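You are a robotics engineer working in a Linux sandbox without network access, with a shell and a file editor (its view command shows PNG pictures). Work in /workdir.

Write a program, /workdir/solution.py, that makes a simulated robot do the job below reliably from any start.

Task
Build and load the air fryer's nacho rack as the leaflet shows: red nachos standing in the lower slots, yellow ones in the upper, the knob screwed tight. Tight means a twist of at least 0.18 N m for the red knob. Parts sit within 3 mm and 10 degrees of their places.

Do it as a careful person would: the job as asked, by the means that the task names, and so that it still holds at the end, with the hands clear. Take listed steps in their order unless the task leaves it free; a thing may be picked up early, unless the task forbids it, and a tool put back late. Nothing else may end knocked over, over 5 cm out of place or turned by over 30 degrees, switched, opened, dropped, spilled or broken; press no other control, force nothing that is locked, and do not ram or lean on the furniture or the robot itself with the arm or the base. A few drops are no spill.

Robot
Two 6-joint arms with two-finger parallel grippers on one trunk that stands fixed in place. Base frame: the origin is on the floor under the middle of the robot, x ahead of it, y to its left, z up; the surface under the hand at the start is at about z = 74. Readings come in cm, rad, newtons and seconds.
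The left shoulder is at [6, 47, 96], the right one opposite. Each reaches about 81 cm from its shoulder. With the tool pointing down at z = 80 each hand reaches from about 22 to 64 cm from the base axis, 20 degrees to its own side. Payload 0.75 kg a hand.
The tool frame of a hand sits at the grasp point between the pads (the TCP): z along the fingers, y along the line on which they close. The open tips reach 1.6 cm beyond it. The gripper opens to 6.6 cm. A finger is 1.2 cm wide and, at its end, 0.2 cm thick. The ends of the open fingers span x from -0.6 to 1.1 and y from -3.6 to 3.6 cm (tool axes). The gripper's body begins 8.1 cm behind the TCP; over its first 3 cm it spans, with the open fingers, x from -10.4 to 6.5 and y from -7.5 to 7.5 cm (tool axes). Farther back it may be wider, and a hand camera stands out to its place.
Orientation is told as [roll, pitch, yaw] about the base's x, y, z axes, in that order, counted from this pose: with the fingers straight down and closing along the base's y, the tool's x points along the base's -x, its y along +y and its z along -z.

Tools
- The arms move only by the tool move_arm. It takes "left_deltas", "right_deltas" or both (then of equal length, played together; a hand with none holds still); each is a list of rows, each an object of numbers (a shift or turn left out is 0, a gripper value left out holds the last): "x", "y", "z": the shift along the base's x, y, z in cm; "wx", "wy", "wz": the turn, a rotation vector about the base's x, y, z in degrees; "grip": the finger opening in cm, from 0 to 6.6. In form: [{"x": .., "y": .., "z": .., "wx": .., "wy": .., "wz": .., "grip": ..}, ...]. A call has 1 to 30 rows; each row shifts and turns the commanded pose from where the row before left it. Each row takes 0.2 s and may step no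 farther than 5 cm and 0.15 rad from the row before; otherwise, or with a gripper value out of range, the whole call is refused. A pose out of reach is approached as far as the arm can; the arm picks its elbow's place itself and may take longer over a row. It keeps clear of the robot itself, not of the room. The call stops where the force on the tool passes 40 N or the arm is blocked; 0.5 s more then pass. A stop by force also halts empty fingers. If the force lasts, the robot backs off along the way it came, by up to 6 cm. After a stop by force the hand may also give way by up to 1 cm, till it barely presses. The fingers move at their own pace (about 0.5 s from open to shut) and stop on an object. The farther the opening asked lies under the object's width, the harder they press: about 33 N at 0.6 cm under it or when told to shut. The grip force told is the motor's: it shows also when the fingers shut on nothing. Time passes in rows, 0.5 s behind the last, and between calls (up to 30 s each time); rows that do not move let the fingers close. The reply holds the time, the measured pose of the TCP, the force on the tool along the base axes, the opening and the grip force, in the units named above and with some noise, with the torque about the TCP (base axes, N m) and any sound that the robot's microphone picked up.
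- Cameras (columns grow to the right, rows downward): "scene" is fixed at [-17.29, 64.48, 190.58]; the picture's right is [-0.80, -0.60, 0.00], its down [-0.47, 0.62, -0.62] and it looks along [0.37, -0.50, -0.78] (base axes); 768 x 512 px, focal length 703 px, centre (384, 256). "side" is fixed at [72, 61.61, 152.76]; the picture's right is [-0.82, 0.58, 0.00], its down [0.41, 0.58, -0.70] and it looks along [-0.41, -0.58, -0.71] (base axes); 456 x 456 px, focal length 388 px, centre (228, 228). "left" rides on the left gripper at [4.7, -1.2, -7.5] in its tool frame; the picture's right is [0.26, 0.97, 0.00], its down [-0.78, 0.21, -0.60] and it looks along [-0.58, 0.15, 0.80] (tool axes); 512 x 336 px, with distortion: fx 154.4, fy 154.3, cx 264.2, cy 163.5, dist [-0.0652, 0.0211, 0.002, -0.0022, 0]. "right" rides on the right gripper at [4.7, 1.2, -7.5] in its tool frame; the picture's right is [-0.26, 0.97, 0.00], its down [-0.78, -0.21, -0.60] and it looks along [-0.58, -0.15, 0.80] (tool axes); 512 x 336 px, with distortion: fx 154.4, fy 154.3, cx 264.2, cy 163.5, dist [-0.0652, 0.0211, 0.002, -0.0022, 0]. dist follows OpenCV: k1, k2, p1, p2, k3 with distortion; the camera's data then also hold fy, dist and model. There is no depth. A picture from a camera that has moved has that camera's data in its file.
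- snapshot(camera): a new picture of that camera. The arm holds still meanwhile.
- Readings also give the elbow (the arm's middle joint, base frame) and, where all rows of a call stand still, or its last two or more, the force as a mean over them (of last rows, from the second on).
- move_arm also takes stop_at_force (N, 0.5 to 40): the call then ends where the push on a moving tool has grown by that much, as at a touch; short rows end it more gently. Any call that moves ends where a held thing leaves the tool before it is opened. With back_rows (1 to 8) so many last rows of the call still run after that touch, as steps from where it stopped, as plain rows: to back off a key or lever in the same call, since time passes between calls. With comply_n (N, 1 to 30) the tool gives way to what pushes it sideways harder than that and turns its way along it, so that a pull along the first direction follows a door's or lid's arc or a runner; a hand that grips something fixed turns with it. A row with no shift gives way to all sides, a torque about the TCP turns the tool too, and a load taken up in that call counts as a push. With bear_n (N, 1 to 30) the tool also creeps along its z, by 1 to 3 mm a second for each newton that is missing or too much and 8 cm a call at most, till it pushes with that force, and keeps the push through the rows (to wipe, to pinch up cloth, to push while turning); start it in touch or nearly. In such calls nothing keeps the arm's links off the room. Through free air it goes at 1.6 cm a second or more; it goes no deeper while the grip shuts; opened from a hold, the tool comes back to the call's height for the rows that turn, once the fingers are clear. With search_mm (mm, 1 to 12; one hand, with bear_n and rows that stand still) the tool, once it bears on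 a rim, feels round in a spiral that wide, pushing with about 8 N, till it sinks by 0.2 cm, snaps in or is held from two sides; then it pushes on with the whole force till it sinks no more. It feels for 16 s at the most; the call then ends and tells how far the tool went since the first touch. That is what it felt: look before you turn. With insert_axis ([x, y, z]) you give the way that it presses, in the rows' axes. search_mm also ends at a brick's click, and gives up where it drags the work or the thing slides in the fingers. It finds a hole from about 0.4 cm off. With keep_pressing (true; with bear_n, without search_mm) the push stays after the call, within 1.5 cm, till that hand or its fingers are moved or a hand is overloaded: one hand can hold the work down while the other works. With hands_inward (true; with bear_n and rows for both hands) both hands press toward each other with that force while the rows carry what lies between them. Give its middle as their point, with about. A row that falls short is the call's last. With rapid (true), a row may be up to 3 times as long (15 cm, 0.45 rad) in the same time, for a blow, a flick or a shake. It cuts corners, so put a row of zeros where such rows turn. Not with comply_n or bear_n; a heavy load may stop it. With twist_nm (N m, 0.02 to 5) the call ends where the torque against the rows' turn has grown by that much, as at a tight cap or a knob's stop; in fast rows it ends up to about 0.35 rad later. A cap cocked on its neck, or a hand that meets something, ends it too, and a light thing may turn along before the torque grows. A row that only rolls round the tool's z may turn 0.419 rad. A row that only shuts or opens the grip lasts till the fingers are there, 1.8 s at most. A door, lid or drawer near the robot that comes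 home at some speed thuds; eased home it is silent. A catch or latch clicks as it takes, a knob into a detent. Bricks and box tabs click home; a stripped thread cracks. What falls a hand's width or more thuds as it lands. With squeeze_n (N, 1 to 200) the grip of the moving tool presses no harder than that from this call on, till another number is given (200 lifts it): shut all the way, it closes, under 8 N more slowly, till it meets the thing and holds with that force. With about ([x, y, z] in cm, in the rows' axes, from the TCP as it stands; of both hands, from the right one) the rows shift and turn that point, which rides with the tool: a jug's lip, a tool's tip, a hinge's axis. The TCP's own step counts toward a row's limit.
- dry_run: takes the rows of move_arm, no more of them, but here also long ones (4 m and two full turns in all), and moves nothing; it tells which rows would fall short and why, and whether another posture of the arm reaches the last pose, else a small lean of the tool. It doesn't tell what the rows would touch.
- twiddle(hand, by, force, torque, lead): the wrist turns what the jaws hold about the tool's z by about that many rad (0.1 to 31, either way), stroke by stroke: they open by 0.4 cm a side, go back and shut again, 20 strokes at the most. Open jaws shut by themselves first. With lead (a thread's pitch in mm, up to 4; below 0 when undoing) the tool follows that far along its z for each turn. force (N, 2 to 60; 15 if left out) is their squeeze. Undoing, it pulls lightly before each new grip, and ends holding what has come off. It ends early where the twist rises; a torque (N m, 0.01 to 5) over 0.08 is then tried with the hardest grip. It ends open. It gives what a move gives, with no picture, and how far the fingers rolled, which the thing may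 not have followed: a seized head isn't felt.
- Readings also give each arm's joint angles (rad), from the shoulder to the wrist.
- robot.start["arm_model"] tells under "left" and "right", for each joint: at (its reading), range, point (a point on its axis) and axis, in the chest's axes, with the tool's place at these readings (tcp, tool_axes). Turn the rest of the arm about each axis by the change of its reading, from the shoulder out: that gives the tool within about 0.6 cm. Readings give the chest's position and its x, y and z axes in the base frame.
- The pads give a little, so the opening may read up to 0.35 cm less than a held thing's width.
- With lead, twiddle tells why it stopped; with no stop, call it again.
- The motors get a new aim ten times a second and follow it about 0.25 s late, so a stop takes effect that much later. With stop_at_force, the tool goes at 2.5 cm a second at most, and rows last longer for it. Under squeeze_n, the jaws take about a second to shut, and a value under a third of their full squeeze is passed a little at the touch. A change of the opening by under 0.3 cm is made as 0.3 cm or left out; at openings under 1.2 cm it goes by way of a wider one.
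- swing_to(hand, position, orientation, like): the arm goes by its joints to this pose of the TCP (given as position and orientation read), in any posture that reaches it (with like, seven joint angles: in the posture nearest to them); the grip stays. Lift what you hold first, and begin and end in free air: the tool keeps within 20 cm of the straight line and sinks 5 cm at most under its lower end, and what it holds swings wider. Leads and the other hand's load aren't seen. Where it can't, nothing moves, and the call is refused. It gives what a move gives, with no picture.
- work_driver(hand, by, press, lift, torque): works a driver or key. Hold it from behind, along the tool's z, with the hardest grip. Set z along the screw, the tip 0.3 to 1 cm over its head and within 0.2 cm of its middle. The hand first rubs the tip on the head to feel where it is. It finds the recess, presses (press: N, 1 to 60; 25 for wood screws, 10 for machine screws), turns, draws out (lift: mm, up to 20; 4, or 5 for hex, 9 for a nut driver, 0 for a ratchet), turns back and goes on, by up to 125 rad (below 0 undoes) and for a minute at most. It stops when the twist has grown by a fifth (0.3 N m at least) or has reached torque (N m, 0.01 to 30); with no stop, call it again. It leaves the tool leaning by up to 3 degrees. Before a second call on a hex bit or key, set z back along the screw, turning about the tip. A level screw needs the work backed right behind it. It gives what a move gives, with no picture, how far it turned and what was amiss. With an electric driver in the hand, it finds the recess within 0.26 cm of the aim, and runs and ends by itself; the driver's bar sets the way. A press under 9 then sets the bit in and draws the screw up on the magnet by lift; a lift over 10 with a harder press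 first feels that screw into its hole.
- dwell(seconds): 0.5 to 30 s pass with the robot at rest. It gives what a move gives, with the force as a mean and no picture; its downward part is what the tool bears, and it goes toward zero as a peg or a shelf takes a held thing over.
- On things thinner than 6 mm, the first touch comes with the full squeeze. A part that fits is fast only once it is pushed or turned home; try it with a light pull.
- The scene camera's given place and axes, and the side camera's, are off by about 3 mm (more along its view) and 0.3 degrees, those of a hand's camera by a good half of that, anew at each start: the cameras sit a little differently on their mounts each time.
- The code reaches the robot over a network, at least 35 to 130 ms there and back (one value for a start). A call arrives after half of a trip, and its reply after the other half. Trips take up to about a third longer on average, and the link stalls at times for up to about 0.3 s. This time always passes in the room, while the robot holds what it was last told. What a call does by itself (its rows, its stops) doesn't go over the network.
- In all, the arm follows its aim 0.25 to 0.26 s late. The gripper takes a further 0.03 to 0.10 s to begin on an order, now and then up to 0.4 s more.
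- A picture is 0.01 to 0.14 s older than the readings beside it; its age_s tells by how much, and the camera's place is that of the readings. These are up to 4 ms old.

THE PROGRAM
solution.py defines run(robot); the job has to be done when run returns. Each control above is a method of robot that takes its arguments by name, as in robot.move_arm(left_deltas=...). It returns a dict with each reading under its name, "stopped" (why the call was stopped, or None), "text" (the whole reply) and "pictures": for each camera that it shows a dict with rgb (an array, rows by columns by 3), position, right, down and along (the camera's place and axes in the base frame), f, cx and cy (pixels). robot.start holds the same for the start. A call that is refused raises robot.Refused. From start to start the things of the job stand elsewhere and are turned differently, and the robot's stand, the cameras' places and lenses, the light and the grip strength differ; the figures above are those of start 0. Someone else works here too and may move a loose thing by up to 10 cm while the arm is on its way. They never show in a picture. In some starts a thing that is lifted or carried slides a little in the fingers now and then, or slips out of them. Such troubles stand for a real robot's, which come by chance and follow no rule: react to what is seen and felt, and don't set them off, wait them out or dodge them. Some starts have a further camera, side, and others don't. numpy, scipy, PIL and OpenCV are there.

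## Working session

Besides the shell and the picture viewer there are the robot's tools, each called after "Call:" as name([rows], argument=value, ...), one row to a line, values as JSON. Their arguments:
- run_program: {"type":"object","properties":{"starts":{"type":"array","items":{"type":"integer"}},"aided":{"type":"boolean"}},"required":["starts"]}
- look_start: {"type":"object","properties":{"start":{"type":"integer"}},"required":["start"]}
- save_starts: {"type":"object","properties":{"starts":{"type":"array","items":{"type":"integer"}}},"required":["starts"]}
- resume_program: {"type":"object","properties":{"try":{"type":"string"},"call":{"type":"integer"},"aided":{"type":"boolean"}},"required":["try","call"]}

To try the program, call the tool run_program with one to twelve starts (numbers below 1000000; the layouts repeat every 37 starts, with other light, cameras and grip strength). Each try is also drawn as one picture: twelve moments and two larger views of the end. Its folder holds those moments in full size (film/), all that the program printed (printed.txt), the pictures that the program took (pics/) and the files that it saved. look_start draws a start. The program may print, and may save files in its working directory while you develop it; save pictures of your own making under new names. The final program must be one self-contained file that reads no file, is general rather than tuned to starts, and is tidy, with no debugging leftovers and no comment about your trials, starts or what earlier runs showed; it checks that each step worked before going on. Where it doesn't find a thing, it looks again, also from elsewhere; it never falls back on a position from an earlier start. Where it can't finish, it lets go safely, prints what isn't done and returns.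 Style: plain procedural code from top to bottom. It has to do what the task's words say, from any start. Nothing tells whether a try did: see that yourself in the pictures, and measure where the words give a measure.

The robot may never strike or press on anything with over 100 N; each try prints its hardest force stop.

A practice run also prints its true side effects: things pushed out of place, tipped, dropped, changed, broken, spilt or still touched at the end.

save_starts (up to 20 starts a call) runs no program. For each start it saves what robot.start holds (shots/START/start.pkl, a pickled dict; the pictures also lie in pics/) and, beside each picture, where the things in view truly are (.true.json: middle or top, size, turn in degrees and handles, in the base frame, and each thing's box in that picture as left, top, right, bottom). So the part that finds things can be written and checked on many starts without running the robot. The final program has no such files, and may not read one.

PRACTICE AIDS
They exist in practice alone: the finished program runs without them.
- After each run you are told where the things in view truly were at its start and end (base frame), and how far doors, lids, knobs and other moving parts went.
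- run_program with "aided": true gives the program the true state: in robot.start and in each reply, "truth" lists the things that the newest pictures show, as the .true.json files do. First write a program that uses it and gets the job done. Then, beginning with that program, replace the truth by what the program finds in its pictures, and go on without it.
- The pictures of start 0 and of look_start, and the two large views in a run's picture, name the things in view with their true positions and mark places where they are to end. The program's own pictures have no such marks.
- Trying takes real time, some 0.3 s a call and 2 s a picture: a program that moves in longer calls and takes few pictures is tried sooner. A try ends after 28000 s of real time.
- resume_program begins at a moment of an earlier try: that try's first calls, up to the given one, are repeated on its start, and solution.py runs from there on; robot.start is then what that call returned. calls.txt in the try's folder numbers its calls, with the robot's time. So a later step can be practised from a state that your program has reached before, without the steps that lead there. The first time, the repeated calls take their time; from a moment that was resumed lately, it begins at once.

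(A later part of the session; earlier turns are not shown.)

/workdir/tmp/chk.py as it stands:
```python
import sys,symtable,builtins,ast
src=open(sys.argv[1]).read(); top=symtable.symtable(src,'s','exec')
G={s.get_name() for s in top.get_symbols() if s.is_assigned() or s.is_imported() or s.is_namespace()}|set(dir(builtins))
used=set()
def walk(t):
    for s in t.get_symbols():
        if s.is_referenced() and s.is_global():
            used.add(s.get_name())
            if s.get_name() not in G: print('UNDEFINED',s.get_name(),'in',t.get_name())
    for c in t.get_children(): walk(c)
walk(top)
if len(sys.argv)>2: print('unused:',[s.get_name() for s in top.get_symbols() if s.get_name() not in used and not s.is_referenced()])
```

Call:
resume_program(try="032_start6", call=608, aided=true)

```text
start 6: the program ran to its end; ended at 1128 s after 185 calls; force stops 0; side effects: none; picture: runs/035_start6/film.png
truly, at the start (base frame, cm): black drip pan middle [57.0, 2.0, 79.1], turned -90.0 degrees; round slotted rack middle [49.8, 22.8, 75.0], turned -85.0 degrees; round slotted rack middle [47.5, -17.5, 75.0], turned -78.0 degrees; black riser middle [65.5, 14.7, 75.8], turned -154.0 degrees; red chilli nacho middle [51.7, 39.2, 77.5], turned -93.0 degrees; red chilli nacho middle [57.9, 38.8, 77.5], turned -93.0 degrees; red chilli nacho middle [60.9, 38.6, 77.5], turned -93.0 degrees; red chilli nacho middle [70.2, 38.1, 77.5], turned -93.0 degrees; red chilli nacho middle [40.5, -36.2, 77.5], turned -84.0 degrees; red chilli nacho middle [49.8, -35.2, 77.5], turned -84.0 degrees; red chilli nacho middle [52.8, -34.9, 77.5], turned -84.0 degrees; red chilli nacho middle [59.0, -34.3, 77.5], turned -84.0 degrees; yellow corn nacho middle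 [54.8, 39.0, 77.5], turned -93.0 degrees; yellow corn nacho middle [64.0, 38.4, 77.5], turned -93.0 degrees; yellow corn nacho middle [67.1, 38.2, 77.5], turned -93.0 degrees; yellow corn nacho middle [73.3, 37.9, 77.5], turned -93.0 degrees
truly, at the end (base frame, cm): black drip pan middle [39.4, 3.5, 79.1], turned -145.0 degrees; round slotted rack middle [39.4, 3.5, 76.1], turned -144.0 degrees; round slotted rack middle [39.4, 3.4, 81.8], turned -57.0 degrees; red chilli nacho middle [44.5, 2.7, 77.7], turned -9.0 degrees; red chilli nacho middle [42.2, -0.9, 77.7], turned -54.0 degrees; red chilli nacho middle [35.1, 0.8, 77.7], turned -144.0 degrees; red chilli nacho middle [38.5, -1.7, 77.7], turned -99.0 degrees; yellow corn nacho middle [43.6, 39.7, 77.5], turned -93.0 degrees; yellow corn nacho middle [52.9, 39.2, 77.5], turned -93.0 degrees; yellow corn nacho middle [56.0, 39.0, 77.5], turned -93.0 degrees; yellow corn nacho middle [62.1, 38.7, 77.5], turned -94.0 degrees; yellow corn nacho middle [38.3, -36.4, 77.5], turned -84.0 degrees; yellow corn nacho middle [44.5, -35.8, 77.5], turned -84.0 degrees; yellow corn nacho middle [47.5, -35.5, 77.5], turned -84.0 degrees; yellow corn nacho middle [56.8, -34.5, 77.5], turned -84.0 degrees; red knob middle [39.4, 3.5, 84.4], turned -10.0 degrees
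STOPPED 782 stopped in row 4 (left hand): the torque grew by the amount asked; the commanded pose is now the measured one 0.8539002316280628
```

```bash
cd /workdir && cat runs/035*/out.txt | cut -c1-190
```

```text
stroke 627 2.57 seen z 83.42 [39.44  3.92 83.32] 31.8 2.64 [39.8, 3.6] -140.0 mean -0.073 [-0.09 -0.1  -0.1   0.02 -0.09]
stroke 645 2.57 seen z 83.39 [39.63  3.88 83.3 ] 30.5 2.64 [39.9, 3.6] -140.0 mean -0.110 [-0.09 -0.1  -0.18  0.01 -0.19]
stroke 665 2.56 seen z 83.39 [39.43  3.88 83.25] 30.2 2.64 [39.8, 3.6] -140.0 mean -0.093 [-0.19 -0.1  -0.1   0.02 -0.09]
stroke 686 2.57 seen z 83.32 [39.16  3.9  83.24] 31.7 2.64 [39.6, 3.6] -141.0 mean -0.117 [-0.08 -0.08 -0.16 -0.08 -0.18]
stroke 705 2.57 seen z 83.26 [38.91  3.83 83.2 ] 30.3 2.64 [39.3, 3.5] -144.0 mean -0.080 [-0.15 -0.03 -0.11  0.06 -0.16]
stroke 724 2.57 seen z 83.2 [39.33  3.76 83.12] 30.3 2.64 [39.5, 3.5] -144.0 mean -0.145 [-0.05 -0.11 -0.25 -0.05 -0.25]
stroke 745 2.57 seen z 83.07 [38.98  3.82 83.01] 30.4 2.64 [39.3, 3.5] -145.0 mean -0.144 [-0.15 -0.08 -0.22 -0.02 -0.24]
stroke 765 2.57 seen z 83.02 [39.17  3.79 82.93] 31.2 2.62 [39.3, 3.5] -145.0 mean -0.121 [-0.14 -0.08 -0.22 -0.02 -0.14]
STOPPED 782 stopped in row 4 (left hand): the torque grew by the amount asked; the commanded pose is now the measured one 0.8539002316280628
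stroke 782 -1.61 seen z 82.98 [39.14  3.77 82.97] 29.7 2.64 [39.4, 3.5] -145.0 mean -0.101 [ 0.   -0.14 -0.08 -0.22 -0.02 -0.14]
tighten [0.01 0.29 0.39 0.41] friction 0.05
[39.4, 3.5] -145.0 mean -0.121 [-0.14 -0.08 -0.22 -0.02 -0.14]
```

```bash
cd /workdir && ls && wc -l src/*.py && cat mk.sh && cat src/a_arm.py
```

```text
dev_base.py
mk.sh
pics
runs
shots
solution.py
src
start0
tmp
  287 src/a_arm.py
  256 src/b_see.py
   37 src/c_cal.py
  309 src/d_find.py
   67 src/dev.py
  228 src/e_hand.py
  220 src/f_stack.py
  227 src/g_nacho.py
   51 src/h_run.py
 1682 total
#!/bin/bash
# usage: mk.sh experiment.py  (dev build)  |  mk.sh  (final build)
cd /workdir
if [ -n "$1" ]; then cat src/[a-z]_*.py | sed 's/^def run(robot)/def real_run(robot)/' | cat - src/dev.py "$@" > solution.py
else cat src/[a-z]_*.py | grep -v '#DEV' > solution.py; fi
python3 tmp/chk.py solution.py
from types import SimpleNamespace

import cv2
import numpy as np
from scipy.ndimage import gaussian_filter, map_coordinates
from scipy.optimize import least_squares
from scipy.spatial.transform import Rotation

# Lengths are in cm, angles in rad, poses are 4 x 4 matrices in the base frame.
DEG = np.pi / 180
UPPER_ARM, FOREARM, HAND = 30.585, 30.0, 19.98
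REACH = 58.0
WIDE = 6.6
DOWN = np.diag([-1.0, 1.0, -1.0, 1.0])

job = SimpleNamespace()


class Unfinished(Exception):
    """The job cannot go on."""


class Dropped(Exception):
    """A held thing has left the fingers."""


def need(condition, message):
    if not condition:
        raise Unfinished(message)


# ---------------------------------------------------------------- geometry

def shift(x=0.0, y=0.0, z=0.0):
    pose = np.eye(4)
    pose[:3, 3] = x, y, z
    return pose


def turn(x=0.0, y=0.0, z=0.0):
    pose = np.eye(4)
    pose[:3, :3] = cv2.Rodrigues(np.array([x, y, z], float))[0]
    return pose


def placed(x, y, z, yaw=0.0):
    return shift(x, y, z) @ turn(z=yaw)


def nudge(six):
    return shift(*six[:3]) @ turn(*six[3:])


def turn_of(pose):
    return Rotation.from_matrix(pose[:3, :3]).as_rotvec()


def gap(a, b):
    """Shift and turn from pose a to pose b, along the base's axes."""
    return np.r_[b[:3, 3] - a[:3, 3], turn_of(b @ inv(a))]


def inv(pose):
    return np.linalg.inv(pose)


def apply(pose, points):
    return np.asarray(points, float) @ pose[:3, :3].T + pose[:3, 3]


def yaw_of(pose):
    return np.arctan2(-pose[0, 1], pose[1, 1])


def wrap(angle, period=2 * np.pi):
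    return (angle + period / 2) % period - period / 2


def apart(a, b):
    return np.hypot(a[0] - b[0], a[1] - b[1])


def bearing(a, b):
    return np.arctan2(b[1] - a[1], b[0] - a[0])


def heading(angle):
    return np.array([np.cos(angle), np.sin(angle), 0.0])


def tool_at(point, yaw, lean=0.0):
    """Fingers down at the point, the camera looking along yaw, the tips leaning that way."""
    return placed(*point, yaw) @ turn(y=-lean) @ DOWN


# ---------------------------------------------------------------- the arms

def forward(arm, q):
    return (shift(*arm.shoulder) @ turn(z=q[0]) @ turn(y=q[1]) @ shift(z=UPPER_ARM) @ turn(y=q[2])
            @ shift(z=FOREARM) @ turn(z=q[3]) @ turn(y=q[4]) @ turn(z=q[5]) @ shift(z=HAND))


def wrist(arm, pose):
    return pose[:3, 3] - HAND * pose[:3, 2] - arm.shoulder


def inverse(arm, pose):
    w = wrist(arm, pose)
    waist = np.arctan2(w[1], w[0])
    elbow = np.arccos(np.clip((w @ w - UPPER_ARM ** 2 - FOREARM ** 2) / (2 * UPPER_ARM * FOREARM), -1, 0.96))
    lift = np.arctan2(np.hypot(w[0], w[1]), w[2]) - np.arctan2(FOREARM * np.sin(elbow),
                                                              UPPER_ARM + FOREARM * np.cos(elbow))
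    m = (turn(z=waist) @ turn(y=lift + elbow)).T[:3, :3] @ pose[:3, :3]
    return np.array([waist, lift, elbow, np.arctan2(m[1, 2], m[0, 2]), np.arccos(m[2, 2]),
                     np.arctan2(m[2, 1], -m[2, 0])])


def reaches(arm, pose, reach=REACH):
    return np.linalg.norm(wrist(arm, pose)) <= reach


def read_pose(arm, reply):
    pose = shift(*reply[arm.side + "_position"])
    pose[:3, :3] = Rotation.from_euler("xyz", reply[arm.side + "_orientation"]).as_matrix()
    return pose @ DOWN


def take(reply):
    for arm in job.arms:
        arm.q = inverse(arm, read_pose(arm, reply))
        arm.opening = reply[arm.side + "_opening"]
        arm.force = np.array(reply[arm.side + "_contact_force"], float) #DEV
        arm.twist = -np.dot(reply[arm.side + "_wrist_torque"], where(arm)[:3, 2])
    return reply


def where(arm):
    """The true pose of the tool: the readings, corrected by the calibration."""
    return forward(arm, arm.q + arm.offsets)


def aim(arm, q, play):
    """The command that holds the joints at q; each joint trails it by its band of friction."""
    stretch = UPPER_ARM * np.sin(q[1]) + FOREARM * np.sin(q[1] + q[2])
    band = np.array([2.3, 4.5 + 0.31 * stretch, 6.0, 3.2, 3.6, 2.2])
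    sag = np.array([0, -0.31 * stretch, 0, 0, 0, 0])
    return forward(arm, q + (play * band + sag) / 1000)


def send(arm, steps, **options):
    """Shift and turn the commanded pose, one step in each row. Returns why the arm stopped, if it did."""
    for first in range(0, len(steps), 30):
        rows = []
        for step in steps[first:first + 30]:
            rows.append(dict(zip(("x", "y", "z", "wx", "wy", "wz"), np.r_[step[:3], step[3:] / DEG].tolist())))
            arm.command = turn(*step[3:]) @ arm.command
        reply = take(job.robot.move_arm(**{arm.side + "_deltas": rows}, **options))
        if reply["stopped"]:
            print('STOPPED', DEV.n, reply['stopped'][:150], arm.q[2]) #DEV
            arm.play, arm.command = np.zeros(6), turn(*turn_of(read_pose(arm, reply)))
        if arm.holding and (arm.opening < 0.4 * arm.holding or "left the tool" in (reply["stopped"] or "")):
            print('DROPPED', DEV.n, arm.holding, where(arm)[:3, 3]) #DEV
            arm.holding = 0.0
            raise Dropped()
        if reply["stopped"]:
            return reply["stopped"]
    return None


def drive(arm, poses, rest=0, **options):
    """Lead the tool through true poses, one for each row. Returns why it stopped, if it did."""
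    q, play, rows = arm.q, arm.play, []
    for pose in poses:
        goal = inverse(arm, pose) - arm.offsets
        after = np.clip(play + (goal - q) / 0.0008, -1, 1)
        if goal[4] < 0.25 or abs(goal[3]) > 1.9 or abs(goal[5]) > 3.0 or goal[2] < 0.33: print('POSTURE', DEV.n, goal / DEG) #DEV
        step = gap(aim(arm, q, play), aim(arm, goal, after))
        parts = int(max(np.linalg.norm(step[:3]) / 4.9, np.linalg.norm(step[3:]) / 0.145)) + 1
        rows += [step / parts] * parts
        q, play = goal, after
    rows += [np.zeros(6)] * rest
    before = arm.q, arm.play #DEV
    arm.play = play
    stopped = send(arm, rows, **options)
    if not stopped: DEV.drives.append((DEV.n, arm.side, *before, q, play, arm.q, len(poses), rest)) #DEV
    return stopped


def roll(arm, angle, count, rest=0, **options):
    """Turn the hand about its own axis in so many rows, with all other joints at rest."""
    return send(arm, [np.r_[0, 0, 0, arm.command[:3, 2] * angle / count]] * count + [np.zeros(6)] * rest, **options)


def bear(arm, level):
    """Press down from the shoulder alone. At level 1 the arm is about to sink; each level more adds some 4 N."""
    before, arm.play = arm.play, np.r_[arm.play[0], level, arm.play[2:]]
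    send(arm, [gap(aim(arm, arm.q, before), aim(arm, arm.q, arm.play))])


def line(arm, start, end, speed):
    """Poses along a straight line, easing in and out; the wrist neither flips nor rolls through its stop."""
    ends = []
    for pose in (start, end):
        facing = bearing(arm.shoulder, pose[:3, 3])
        yaw = facing + wrap(yaw_of(pose) - facing)
        ends.append(np.r_[pose[:3, 3], yaw, turn_of(turn(z=-yaw) @ pose @ DOWN)])
    change = ends[1] - ends[0]
    length = max(np.linalg.norm(change[:3]), 22 * np.linalg.norm(change[3:]))
    count = int(length / (0.2 * speed) * 1.3) + 1
    t = np.arange(1, count + 1) / count
    poses = []
    for v in ends[0] + np.outer(t - 0.1 * np.sin(2 * np.pi * t), change):
        for share in np.linspace(1, 0, 21):
            pose = placed(*v[:4]) @ turn(*share * v[4:]) @ DOWN
            q = inverse(arm, pose)
            if q[4] > 0.28 and abs(q[3]) < 1.95:
                break
        poses.append(pose)
    return poses


def glide(arm, *stops, speed=16.0, **options):
    poses = [where(arm)]
    for stop in stops:
        poses += line(arm, poses[-1], stop, speed)
    return drive(arm, poses[1:], **options)


def without_reversing(arm, pose):
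    """The pose nearest to the given one that needs no raising of the shoulder, whose friction would spoil the aim."""
    goal, shoulder = inverse(arm, pose), arm.q[1] + arm.offsets[1]
    if goal[1] >= shoulder:
        return pose
    others = least_squares(lambda x: gap(pose, forward(arm, np.insert(x, 1, shoulder))) * (1, 1, 1, 6, 6, 6),
                           np.delete(goal, 1)).x
    return forward(arm, np.insert(others, 1, shoulder))


def lower(arm, pose, step=0.4, push=0.6):
    """Go straight down to the pose in short, corrected steps. Returns how far above it something held the tool."""
    held, left, spare = 0.0, where(arm)[2, 3] - pose[2, 3], 2
    for _ in range(50):
        aside = apart(where(arm)[:3, 3], pose[:3, 3])
        spare -= left < 0.08
        if held > push or (left < 0.08 and (aside < 0.1 or spare < 0)):
            break
        ask = min(step if aside < 0.08 + 0.1 * left else 0.2, left)
        if drive(arm, [without_reversing(arm, shift(z=left - max(ask, 0)) @ pose)]):
            break
        gone = left - (where(arm)[2, 3] - pose[2, 3])
        left -= gone
        held = held + ask - gone if gone < 0.4 * ask else 0.0
        if VERBOSE: print('  lower', DEV.n, round(ask, 2), err(arm, pose), arm.force, arm.opening) #DEV
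    return where(arm)[2, 3] - pose[2, 3]


def wiggle(arm, radius, twist):
    """Stir the fingers' ends round from the wrist, turning them to and fro, so that a held part finds its way in."""
    start, t = where(arm), np.arange(1, 25) / 24
    size = np.sin(np.pi * t) * radius / HAND
    return drive(arm, [shift(*start[:3, 3]) @ turn(z=twist * np.sin(2 * np.pi * u)) @ shift(*-start[:3, 3]) @ start
                       @ shift(z=-HAND) @ turn(a * np.cos(8 * np.pi * u), a * np.sin(8 * np.pi * u)) @ shift(z=HAND)
                       for u, a in zip(t, size)])


def open_to(arm, opening):
    arm.holding = 0.0
    if abs(arm.opening - opening) > 0.15:
        take(job.robot.move_arm(**{arm.side + "_deltas": [{"grip": float(opening)}]}))


def shut_on(arm, width):
    """Shut the fingers. Returns whether they hold a thing of about that width."""
    take(job.robot.move_arm(**{arm.side + "_deltas": [{"grip": 0.0}]}))
    arm.holding = arm.opening if max(width - 0.45, 0.05) < arm.opening < width + 0.3 else 0.0
    return arm.holding > 0


def new_arm(side, start):
    shoulder = np.add(start["chest position"], start["arm_model"][side]["point"][1])
    arm = SimpleNamespace(side=side, shoulder=shoulder, offsets=np.zeros(6), play=np.zeros(6), holding=0.0,
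                          command=DOWN, tint=table_tint(start["pictures"][side]))
    arm.mount = inv(read_pose(arm, start)) @ camera_pose(start["pictures"][side])
    arm.lens = arm.mount
    return arm
```

```bash
cd /workdir && cat src/e_hand.py
```

```text
# ---------------------------------------------------------------- gripping and carrying

PINCH = 1.0
HOUSING = np.r_[[(x, y, -8.1) for x in np.linspace(-10.4, 6.5, 12) for y in np.linspace(-7.5, 7.5, 9)],
                [(x, y, z) for x, z in ((6.5, -6.2), (5.2, -6.6), (4.0, -7.0)) for y in (-3, -1.5, 0, 1.5, 3)]]


def pinch_at(point, yaw, lean):
    """The tool's pose that has the point between the fingers' ends."""
    return tool_at(point, yaw, lean) @ shift(z=-PINCH)


def comfortable(arm, pose, reach=REACH):
    q = inverse(arm, pose)
    return reaches(arm, pose, reach) and 0.33 < q[4] < 2.1 and abs(q[3]) < 1.85 and abs(q[5]) < 2.9


def at_cells(field, points):
    """The values that a map of the table has under the points."""
    cells = np.rint((points - job.floor.points[0, 0]) / CELL).astype(int).clip(0, len(field) - 1)
    return field[cells[..., 0], cells[..., 1]]


def awkwardness(arm, pose, opening, without):
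    """What counts against a grip: a wrist turned far round, and a hand near the table or the things on it."""
    fingers = np.concatenate([(FINGER + (0, opening / 2, 0)) * (1, side, 1) for side in (-1, 1)])
    points = apply(pose, np.r_[fingers, HOUSING])
    things = np.array(obstacles(without) + [(*job.pan.pose[:2, 3], 0.3 if job.top == TIP else 1.4, job.table + job.top)])
    beside = np.linalg.norm(points[:, None, :2] - things[:, :2], axis=2) - things[:, 2]
    foreign = at_cells(job.floor.room, points) + 0.3 * (points[:, 2] - job.table)
    clearance = min(np.maximum(beside, points[:, None, 2] - things[:, 3]).min(), foreign.min(),
                    points[len(fingers):, 2].min() - job.table)
    return 2 * abs(wrap(yaw_of(pose) - bearing(arm.shoulder, pose[:3, 3]))) + 25 * max(0.0, 1.1 - clearance)


def grip_costs(arm, part, foot, lean, yaws, rise):
    """For each yaw, how awkward it is to hold the part with its foot at a place and to raise it from there."""
    poses = [pinch_at(np.add(foot, (0, 0, part.pinch)), yaw, lean) for yaw in yaws]
    without = [part, job.pan] if foot[2] > job.table + 0.5 else [part]
    return np.array([awkwardness(arm, pose, part.width + 2, without)
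                     if comfortable(arm, pose, part.reach) and comfortable(arm, shift(z=rise) @ pose, part.reach)
                     else np.inf for pose in poses])


def plan_grip(arm, part, foot, rise, twist=None, step=10, most=90):
    """The cheapest way to take a part and set it down with its foot at a place: cost, grip here, grip there.

    twist, if given, is the turn that the part must get, up to quarter turns. The grips tried lie step degrees
    apart and lean by most degrees at most.
    """
    yaws, best = yaw_of(part.pose) + np.arange(0, 360, step) * DEG, (np.inf, None, None)
    for lean in np.arange(0, min(part.lean, most) + 1, 2) * DEG:
        if lean / DEG > best[0]:
            break
        costs = (grip_costs(arm, part, part.pose[:3, 3], lean, yaws, min(rise, 4))[:, None]
                 + grip_costs(arm, part, foot, lean, yaws + (twist or 0.0), rise) + lean / DEG)
        if twist is not None:
            costs[abs(wrap(yaws[:, None] - yaws, 90 * DEG)) > DEG] = np.inf
        i, j = np.unravel_index(costs.argmin(), costs.shape)
        if costs[i, j] < best[0]:
            best = (costs[i, j], pinch_at(part.pose[:3, 3] + (0, 0, part.pinch), yaws[i], lean),
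                    pinch_at(np.add(foot, (0, 0, part.pinch)), yaws[j] + (twist or 0.0), lean))
    return best


def look_closely(arm, part, grasp):
    """Look at a part from just above its grip. Returns whether it is still there."""
    open_to(arm, part.width + 2)
    travel(arm, grasp @ shift(z=-3.2), rest=1)
    view = look(arm)
    if not see_again(job.tier if part is job.pan and job.tier else part, view):
        return False
    if part is job.pan and not job.tier:
        see_post(view)
    if part.name == "rack":
        square_up(view, part)
    return True


def close_in(arm, grasp, width):
    """Go down to a grip from just above it, and shut the fingers. Returns whether they hold a thing of that width."""
    glide(arm, shift(z=1.1) @ grasp, speed=8.0)
    lower(arm, grasp, 0.6)
    if shut_on(arm, width):
        if VERBOSE: print('  took', arm.opening, err(arm, grasp)) #DEV
        return True
    print('MISSED', DEV.n, width, arm.opening, err(arm, grasp)) #DEV
    let_go(arm, width)
    return False


def in_fingers(arm, pose):
    """The pose, in the tool's frame, of a thing that was at a pose and has been gripped about its middle."""
    held = inv(where(arm)) @ pose
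    held[1, 3] = 0.0
    return held


def take_part(arm, part, grasp):
    """Grip a part that the hand is above. Returns its pose in the hand, or None."""
    grasp = shift(*part.pose[:3, 3] + (0, 0, part.pinch) - apply(grasp, (0, 0, PINCH))) @ grasp
    return in_fingers(arm, part.pose) if close_in(arm, grasp, part.width) else None


def let_go(arm, width):
    """Open the fingers and draw them back."""
    open_to(arm, min(max(width, arm.opening) + 1.2, WIDE))
    glide(arm, shift(z=2) @ where(arm) @ shift(z=-2.0), speed=10.0, rest=1)


def set_down(arm, part, held, end):
    """Put a held part on the table and let go."""
    travel(arm, shift(z=1.5) @ end, speed=12.0)
    lower(arm, shift(z=-0.05) @ end, 0.6)
    pose = where(arm) @ held
    part.pose = placed(*pose[:2, 3], job.table, yaw_of(pose))
    let_go(arm, part.width)


def carry(arm, part, spot):
    """Move a small part to a free spot on the table."""
    for _ in range(4):
        locate(arm, part)
        cost, grasp, end = plan_grip(arm, part, spot, 5.0)
        need(cost < np.inf, "the %s is out of reach" % part.name)
        print('carry', part.name, arm.side, round(cost, 1), six(grasp @ DOWN), six(end @ DOWN)) #DEV
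        held = take_part(arm, part, grasp) if look_closely(arm, part, grasp) else None
        if held is not None:
            try:
                return set_down(arm, part, held, end)
            except Dropped:
                part.pose = shift(*where(arm)[:2, 3], job.table)
    raise Unfinished("the %s could not be moved" % part.name)


# ---------------------------------------------------------------- making room

def free_cells(radius, without):
    """The table's cells, and at each the gap that a disc there leaves to the other things."""
    points = job.floor.points
    gaps = [apart(points.T, thing).T - thing[2] for thing in obstacles(without)]
    return points, np.min(gaps + [job.floor.room], 0) - radius


def small_parts():
    return [part for part in job.loose if part.radius < 2]


def pan_route(main, most):
    """Straight legs along which the pan slides to within a distance of the main arm, and as near the other as may be."""
    points, gaps = free_cells(job.pan.radius, [job.pan] + small_parts())
    gaps = np.minimum(gaps, job.floor.edge - 5.7)
    cost = 0.4 * np.maximum(10 - job.floor.edge, 0) + 0.6 * np.maximum(3 - gaps, 0)
    for arm in job.arms:
        distance = apart(points.T, arm.shoulder).T
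        cost += 3 * np.maximum(distance - most, 0) if arm is main else np.maximum(distance - 57, 0)
    for part in small_parts():
        cost += 1.5 * (apart(points.T, part.pose[:3, 3]).T < 12)
    route, ends = [job.pan.pose[:3, 3]], points[gaps > 0.8]
    for _ in range(3):
        ways = route[-1] + (ends - route[-1]) * np.linspace(0, 1, 30)[:, None, None]
        open_way = at_cells(gaps, ways).min(0) >= min(0.8, at_cells(gaps, route[-1]) - 0.2)
        gains = np.where(open_way, at_cells(cost, route[-1]) - at_cells(cost, ends), 0) - 0.02 * apart(ends.T, route[-1])
        if len(ends) == 0 or gains.max() < 2.5:
            break
        route.append(ends[gains.argmax()])
    return route


def side_spot(arm, part, way):
    """A free place for a small part, well within the arm's reach and away from the pan's way."""
    points, gaps = free_cells(part.radius, [part])
    distance = apart(points.T, arm.shoulder).T
    cost = (4 * np.maximum(4 - gaps, 0) + 4 * np.maximum(3.5 - job.floor.edge, 0) + 2 * np.maximum(distance - 53, 0)
            + 2 * np.maximum(28 - distance, 0) + 0.1 * apart(points.T, part.pose[:3, 3]).T
            + 2 * np.maximum(17 - np.min([apart(points.T, point).T for point in way], 0), 0))
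    for other in job.arms:
        cost += 100 * (side_of(other) * apply(inv(other.stand.pose), points)[..., 1] > -7)
    return points[np.unravel_index(cost.argmin(), cost.shape)]


def nearer_arm(pose):
    return min(job.arms, key=lambda arm: apart(arm.shoulder, pose[:3, 3]))


def slide_pan(spot):
    """Slide the pan straight to a spot, by its post or the hub of the upper rack: it is too heavy to lift."""
    arm = min(job.arms, key=lambda arm: plan_grip(arm, job.pan, spot, 0.0)[0])
    expected = job.pan.pose[:3, 3]
    locate(arm, job.pan)
    cost, grasp, end = plan_grip(arm, job.pan, spot, 0.0, 0.0)
    if grasp is None:
        cost, grasp, end = plan_grip(arm, job.pan, spot, 0.0)
    need(cost < np.inf, "the pan is out of reach")
    if apart(expected, job.pan.pose[:3, 3]) > 2 or not look_closely(arm, job.pan, grasp):
        return
    held = take_part(arm, job.pan, grasp)
    if held is not None:
        print('slide', arm.side, six(grasp @ DOWN), six(end @ DOWN)) #DEV
        try:
            glide(arm, shift(z=where(arm)[2, 3] - end[2, 3]) @ end, speed=7.0, rest=1)
        except Dropped:
            pass
        if VERBOSE: print('  slid', err(arm, end), arm.force, arm.opening) #DEV
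        pose = where(arm) @ held
        pose = placed(*pose[:2, 3], job.table, yaw_of(pose))
        if job.tier:
            job.tier.pose = pose @ inv(job.pan.pose) @ job.tier.pose
        job.pan.pose = pose
        let_go(arm, job.pan.width)
        locate(arm, job.pan)


def bring_pan(main, most=54.5):
    """Move the pan to where the arms reach it, and the small parts out of its way."""
    for _ in range(6):
        route = pan_route(main, most)
        print('pan route', np.array(route)[:, :2].round(1).tolist(), np.array([apart(a.shoulder, route[-1]) for a in job.arms]), main.side) #DEV
        if len(route) == 1:
            return
        way = np.concatenate([np.linspace(a, b, 12) for a, b in zip(route, route[1:])])
        for part in small_parts():
            if apart(way[2:].T, part.pose[:3, 3]).min() < 11.5:
                arm = nearer_arm(part.pose)
                carry(arm, part, side_spot(arm, part, way))
        slide_pan(route[1])
```

```bash
cd /workdir && cat src/f_stack.py && cat tmp/e7.py
```

```text
# ---------------------------------------------------------------- stacking on the post

def feel_post(arm):
    """Find how the square post is turned: the jaws come closest when they lie flat on two of its sides."""
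    pan, felt, turns = job.pan, [], np.arange(90) * DEG
    locate(arm, pan)
    for _ in range(12):
        grasp = plan_grip(arm, pan, pan.pose[:3, 3], 0.0, step=90)[1]
        need(grasp is not None, "the pan is out of reach")
        if not felt:
            if not look_closely(arm, pan, grasp) or take_part(arm, pan, grasp) is None:
                locate(arm, pan)
                continue
        else:
            glide(arm, grasp)
            if not shut_on(arm, pan.width):
                felt = []
                let_go(arm, pan.width)
                continue
        felt = felt[-1:] + [(yaw_of(where(arm)), arm.opening)]
        print('feel', round(felt[-1][0] / DEG), arm.opening) #DEV
        middle = apply(where(arm) @ in_fingers(arm, shift(z=pan.pinch) @ pan.pose), (0, 0, 0))
        open_to(arm, pan.width + 2)
        if felt[-1][1] < 0.83:
            pan.pose = placed(*middle[:2], pan.pose[2, 3], felt[-1][0])
            glide(arm, shift(z=4) @ where(arm))
            if look_closely(arm, pan, grasp):
                return
            felt = []
            continue
        misfit = sum(weight * (0.8 * (abs(np.cos(turns - yaw)) + abs(np.sin(turns - yaw))) - 0.05 - width) ** 2
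                     for weight, (yaw, width) in zip((3, 1), felt[::-1]))
        pan.pose = placed(*middle[:2], pan.pose[2, 3], turns[misfit.argmin()])
    raise Unfinished("the pan's post was not found")


def in_hand(arm, part, held):
    """Look at a held part, since it may have slid in the fingers."""
    view = look(arm)
    seen, merit = refit(part, view, view.tool @ held, (0.3, 0.3, 0.3, 0.05, 0.05, part.spin / 3))
    if VERBOSE: print('  in hand', six(inv(view.tool @ held) @ seen)) #DEV
    return held if merit < 0.45 else inv(view.tool) @ seen


def sink(arm, goal, step, slack=0.55):
    """Lower the tool to the goal; where the held part rests on an edge, stir it till it goes on."""
    left = lower(arm, goal, step)
    for radius in (0.12, 0.2, 0.3, 0.4):
        if left < slack:
            break
        print('wiggle', DEV.n, radius, err(arm, goal), arm.force) #DEV
        wiggle(arm, radius, 0.4 * radius)
        if where(arm)[2, 3] - goal[2, 3] < left - 0.15:
            left = lower(arm, goal, step)
    return left < slack


def slide_on(arm, seated, seat):
    """Lower a held part over the post till the tool is at its seated pose. Returns whether it got there."""
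    stages = (TIP + 0.15, 0.5), (SHOULDER + 0.15, 0.4), (SHOULDER - 1.0, 0.3), (seat, 0.9)
    return all(sink(arm, shift(z=height - seat) @ seated, step) for height, step in stages)


def try_on_post(arm, part, seat):
    """Take a part and slide it down the post, till its foot is at the given height. Returns whether it got there."""
    locate(arm, part)
    foot, rise = job.pan.pose[:3, 3] + (0, 0, seat), TIP + 1.5 - seat
    grasp = plan_grip(arm, part, foot, rise)[1]
    need(grasp is not None, "the %s is out of reach" % part.name)
    if not look_closely(arm, part, grasp):
        return False
    twist = yaw_of(job.pan.pose) - yaw_of(part.pose) if part.name == "rack" else None
    cost, grasp, end = plan_grip(arm, part, foot, rise, twist)
    print('put', part.name, arm.side, round(cost, 1), six(grasp @ DOWN), six(end @ DOWN)) #DEV
    held = take_part(arm, part, grasp)
    if held is None:
        return False
    grasp = where(arm)
    travel(arm, shift(z=rise) @ end, rest=1, speed=14.0)
    held = in_hand(arm, part, held)
    yaw = yaw_of(where(arm) @ held)
    if twist is not None:
        yaw += wrap(yaw_of(job.pan.pose) - yaw, 90 * DEG)
    if slide_on(arm, placed(*foot, yaw) @ inv(held), seat):
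        part.pose = placed(*foot, yaw)
        let_go(arm, part.width)
        return True
    glide(arm, shift(z=rise) @ end, speed=5.0)
    set_down(arm, part, held, grasp)
    return False


def put_on_post(arm, part):
    """Put a rack or the riser on the post, on top of what is there."""
    seat = job.pan.height if job.tier else BOSS
    for _ in range(4):
        if part.name == "rack":
            feel_post(arm)
        else:
            locate(arm, job.pan)
        try:
            if try_on_post(arm, part, seat):
                break
        except Dropped:
            part.pose = shift(*where(arm)[:2, 3], job.table)
    else:
        raise Unfinished("the %s did not go on the post" % part.name)
    job.loose = [other for other in job.loose if other is not part]
    part.foot, job.pan.height = seat, seat + part.height
    if part.name == "rack":
        job.tier = part
        locate(arm, part)
        print('tier', six(part.pose)) #DEV
        need(abs(part.pose[2, 3] - job.table - seat) < 0.55, "the rack is not seated")
    if seat > 5:
        job.pan.pinch, job.pan.width = seat + part.pinch, part.width


# ---------------------------------------------------------------- the knob

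THREAD, TIGHT = 0.55, 0.26


def set_knob(arm):
    """Take the knob and set it on the post's threaded tip. Returns its pose in the hand, or None."""
    knob, seat = job.knob, job.pan.height
    locate(arm, job.pan)
    foot = job.pan.pose[:3, 3] + (0, 0, seat + THREAD)
    locate(arm, knob)
    cost, grasp, end = plan_grip(arm, knob, foot, 2.0, step=45, most=0)
    print('knob', arm.side, round(cost, 1)) #DEV
    if cost > 20:
        carry(arm, knob, side_spot(arm, knob, [foot]))
        return None
    held = take_part(arm, knob, grasp) if look_closely(arm, knob, grasp) else None
    if held is None:
        return None
    grasp = where(arm)
    travel(arm, shift(z=2.0) @ end, rest=1)
    held = in_hand(arm, knob, held)
    resting = placed(*foot, yaw_of(where(arm) @ held)) @ inv(held)
    lower(arm, shift(z=TIP + 0.15 - seat - THREAD) @ resting, 0.5)
    if sink(arm, resting, 0.25, 0.4):
        print('knob rests', err(arm, resting)) #DEV
        return held
    glide(arm, shift(z=2.0) @ end, speed=5.0)
    set_down(arm, knob, held, grasp)
    return None


def regrip_knob(arm):
    """Grip the knob on the post anew, with the wrist turned far back. Returns its pose in the hand, or None."""
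    knob = job.knob
    for _ in range(3):
        yaw = bearing(arm.shoulder, knob.pose[:3, 3]) + 125 * DEG
        grasp = pinch_at(apply(knob.pose, (0, 0, knob.pinch)), yaw + wrap(yaw_of(knob.pose) - yaw, 45 * DEG), 0)
        held = take_part(arm, knob, grasp) if look_closely(arm, knob, grasp) else None
        if held is not None:
            return held
        locate(arm, job.pan)
        bring_pan(arm)
        knob.pose = placed(*job.pan.pose[:2, 3], knob.pose[2, 3], yaw_of(knob.pose))
    return None


def tighten(arm, friction):
    """Turn on in small steps, pressing so that the pan stays. Returns whether the twist has come up to TIGHT."""
    bear(arm, 2.2)
    twists = [0.0, 0.0]
    while len(twists) < 16 and np.mean(twists[-3:]) < TIGHT:
        roll(arm, 1.5 * DEG, 1, rest=3)
        twists.append(arm.twist - friction)
    print('tighten', np.array(twists[2:]), 'friction', round(friction, 2)) #DEV
    return np.mean(twists[-3:]) >= TIGHT


def turn_knob(arm, held):
    """Screw the knob down stroke by stroke. Returns whether it is tight."""
    knob, frictions, tight = job.knob, [], False
    for _ in range(20):
        bear(arm, 1.3)
        roll(arm, 0.1, 1, rest=3)
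        frictions.append(arm.twist)
        if roll(arm, 2.55 - arm.q[5], 30, twist_nm=0.12):
            tight = tighten(arm, max(np.median(frictions), 0.03))
        knob.pose = where(arm) @ held
        print('stroke', DEV.n, 'q5', round(arm.q[5], 2), six(knob.pose), 'over seat', round(knob.pose[2, 3] - job.pan.pose[2, 3] - job.pan.height, 2), round(frictions[-1], 2), arm.opening, [(t['centre'], t['yaw']) for t in truth('pan')]) #DEV
        bear(arm, 0.3)
        let_go(arm, knob.width)
        held = None if tight else regrip_knob(arm)
        if held is None:
            return tight
    let_go(arm, knob.width)
    raise Unfinished("the knob does not come tight")


def screw_knob(arm):
    """Screw the knob on the post, tight."""
    knob = job.knob
    for _ in range(6):
        try:
            held = set_knob(arm)
            if held is None:
                continue
            job.loose = [other for other in job.loose if other is not knob]
            knob.foot, job.top = job.pan.height, job.pan.height + knob.height
            if turn_knob(arm, held):
                break
        except Dropped:
            pass
        knob.foot, knob.pose = 0.0, shift(*where(arm)[:2, 3], job.table)
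    else:
        raise Unfinished("the knob did not go on the post")
    job.pan.pinch, job.pan.width = knob.foot + knob.pinch, knob.width
    view = locate(arm, job.pan)[-1]
    see_again(knob, view)
    print('knob over seat', knob.pose[2, 3] - job.pan.pose[2, 3] - knob.foot) #DEV
    need(knob.pose[2, 3] - job.pan.pose[2, 3] < knob.foot + 0.4, "the knob is tight but not down on the rack")


def reds():
    look(job.main); R = min(truth('rack'), key=lambda t: t['centre'][2]); P = truth('pan')[0]
    r = [apart(t['centre'], R['centre']) - 5.3 for t in truth('red')]
    return '%s %s mean %.3f %s' % (P['centre'][:2], P['yaw'], np.mean(r), np.array(r))
def squeeze(arm, n): take(job.robot.move_arm(**{arm.side + '_deltas': [{'grip': 0.0}]}, squeeze_n=n))
def stroke_test(arm, level, count):
    knob = job.knob
    for _ in range(count):
        bear(arm, 0.7); squeeze(arm, 3); let_go(arm, knob.width)
        held = regrip_knob(arm)
        if held is None: break
        z = knob.pose[2, 3]; squeeze(arm, 200); f = DEV.last['left_finger_force']
        bear(arm, level)
        roll(arm, 0.1, 1, rest=3)
        stop = roll(arm, 2.55 - arm.q[5], 30, twist_nm=0.12)
        knob.pose = placed(*(where(arm) @ held)[:2, 3], z, yaw_of(where(arm) @ held))
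        print('stroke', DEV.n, round(arm.q[5], 2), 'seen z', round(z, 2), (where(arm) @ held)[:3, 3], f, arm.opening, reds())
        if stop: break
    if stop: tighten(arm, 0.05)
    bear(arm, 0.7); squeeze(arm, 3); let_go(arm, knob.width); print(reds())
def experiment(robot):
    restore(robot, N0, BLOB); take(robot.start); arm = job.main; knob = job.knob
    knob.pose = placed(*apply(where(arm), (0, 0, PINCH + knob.pinch)), yaw_of(where(arm)))
    stroke_test(arm, 1.0, 11)
```

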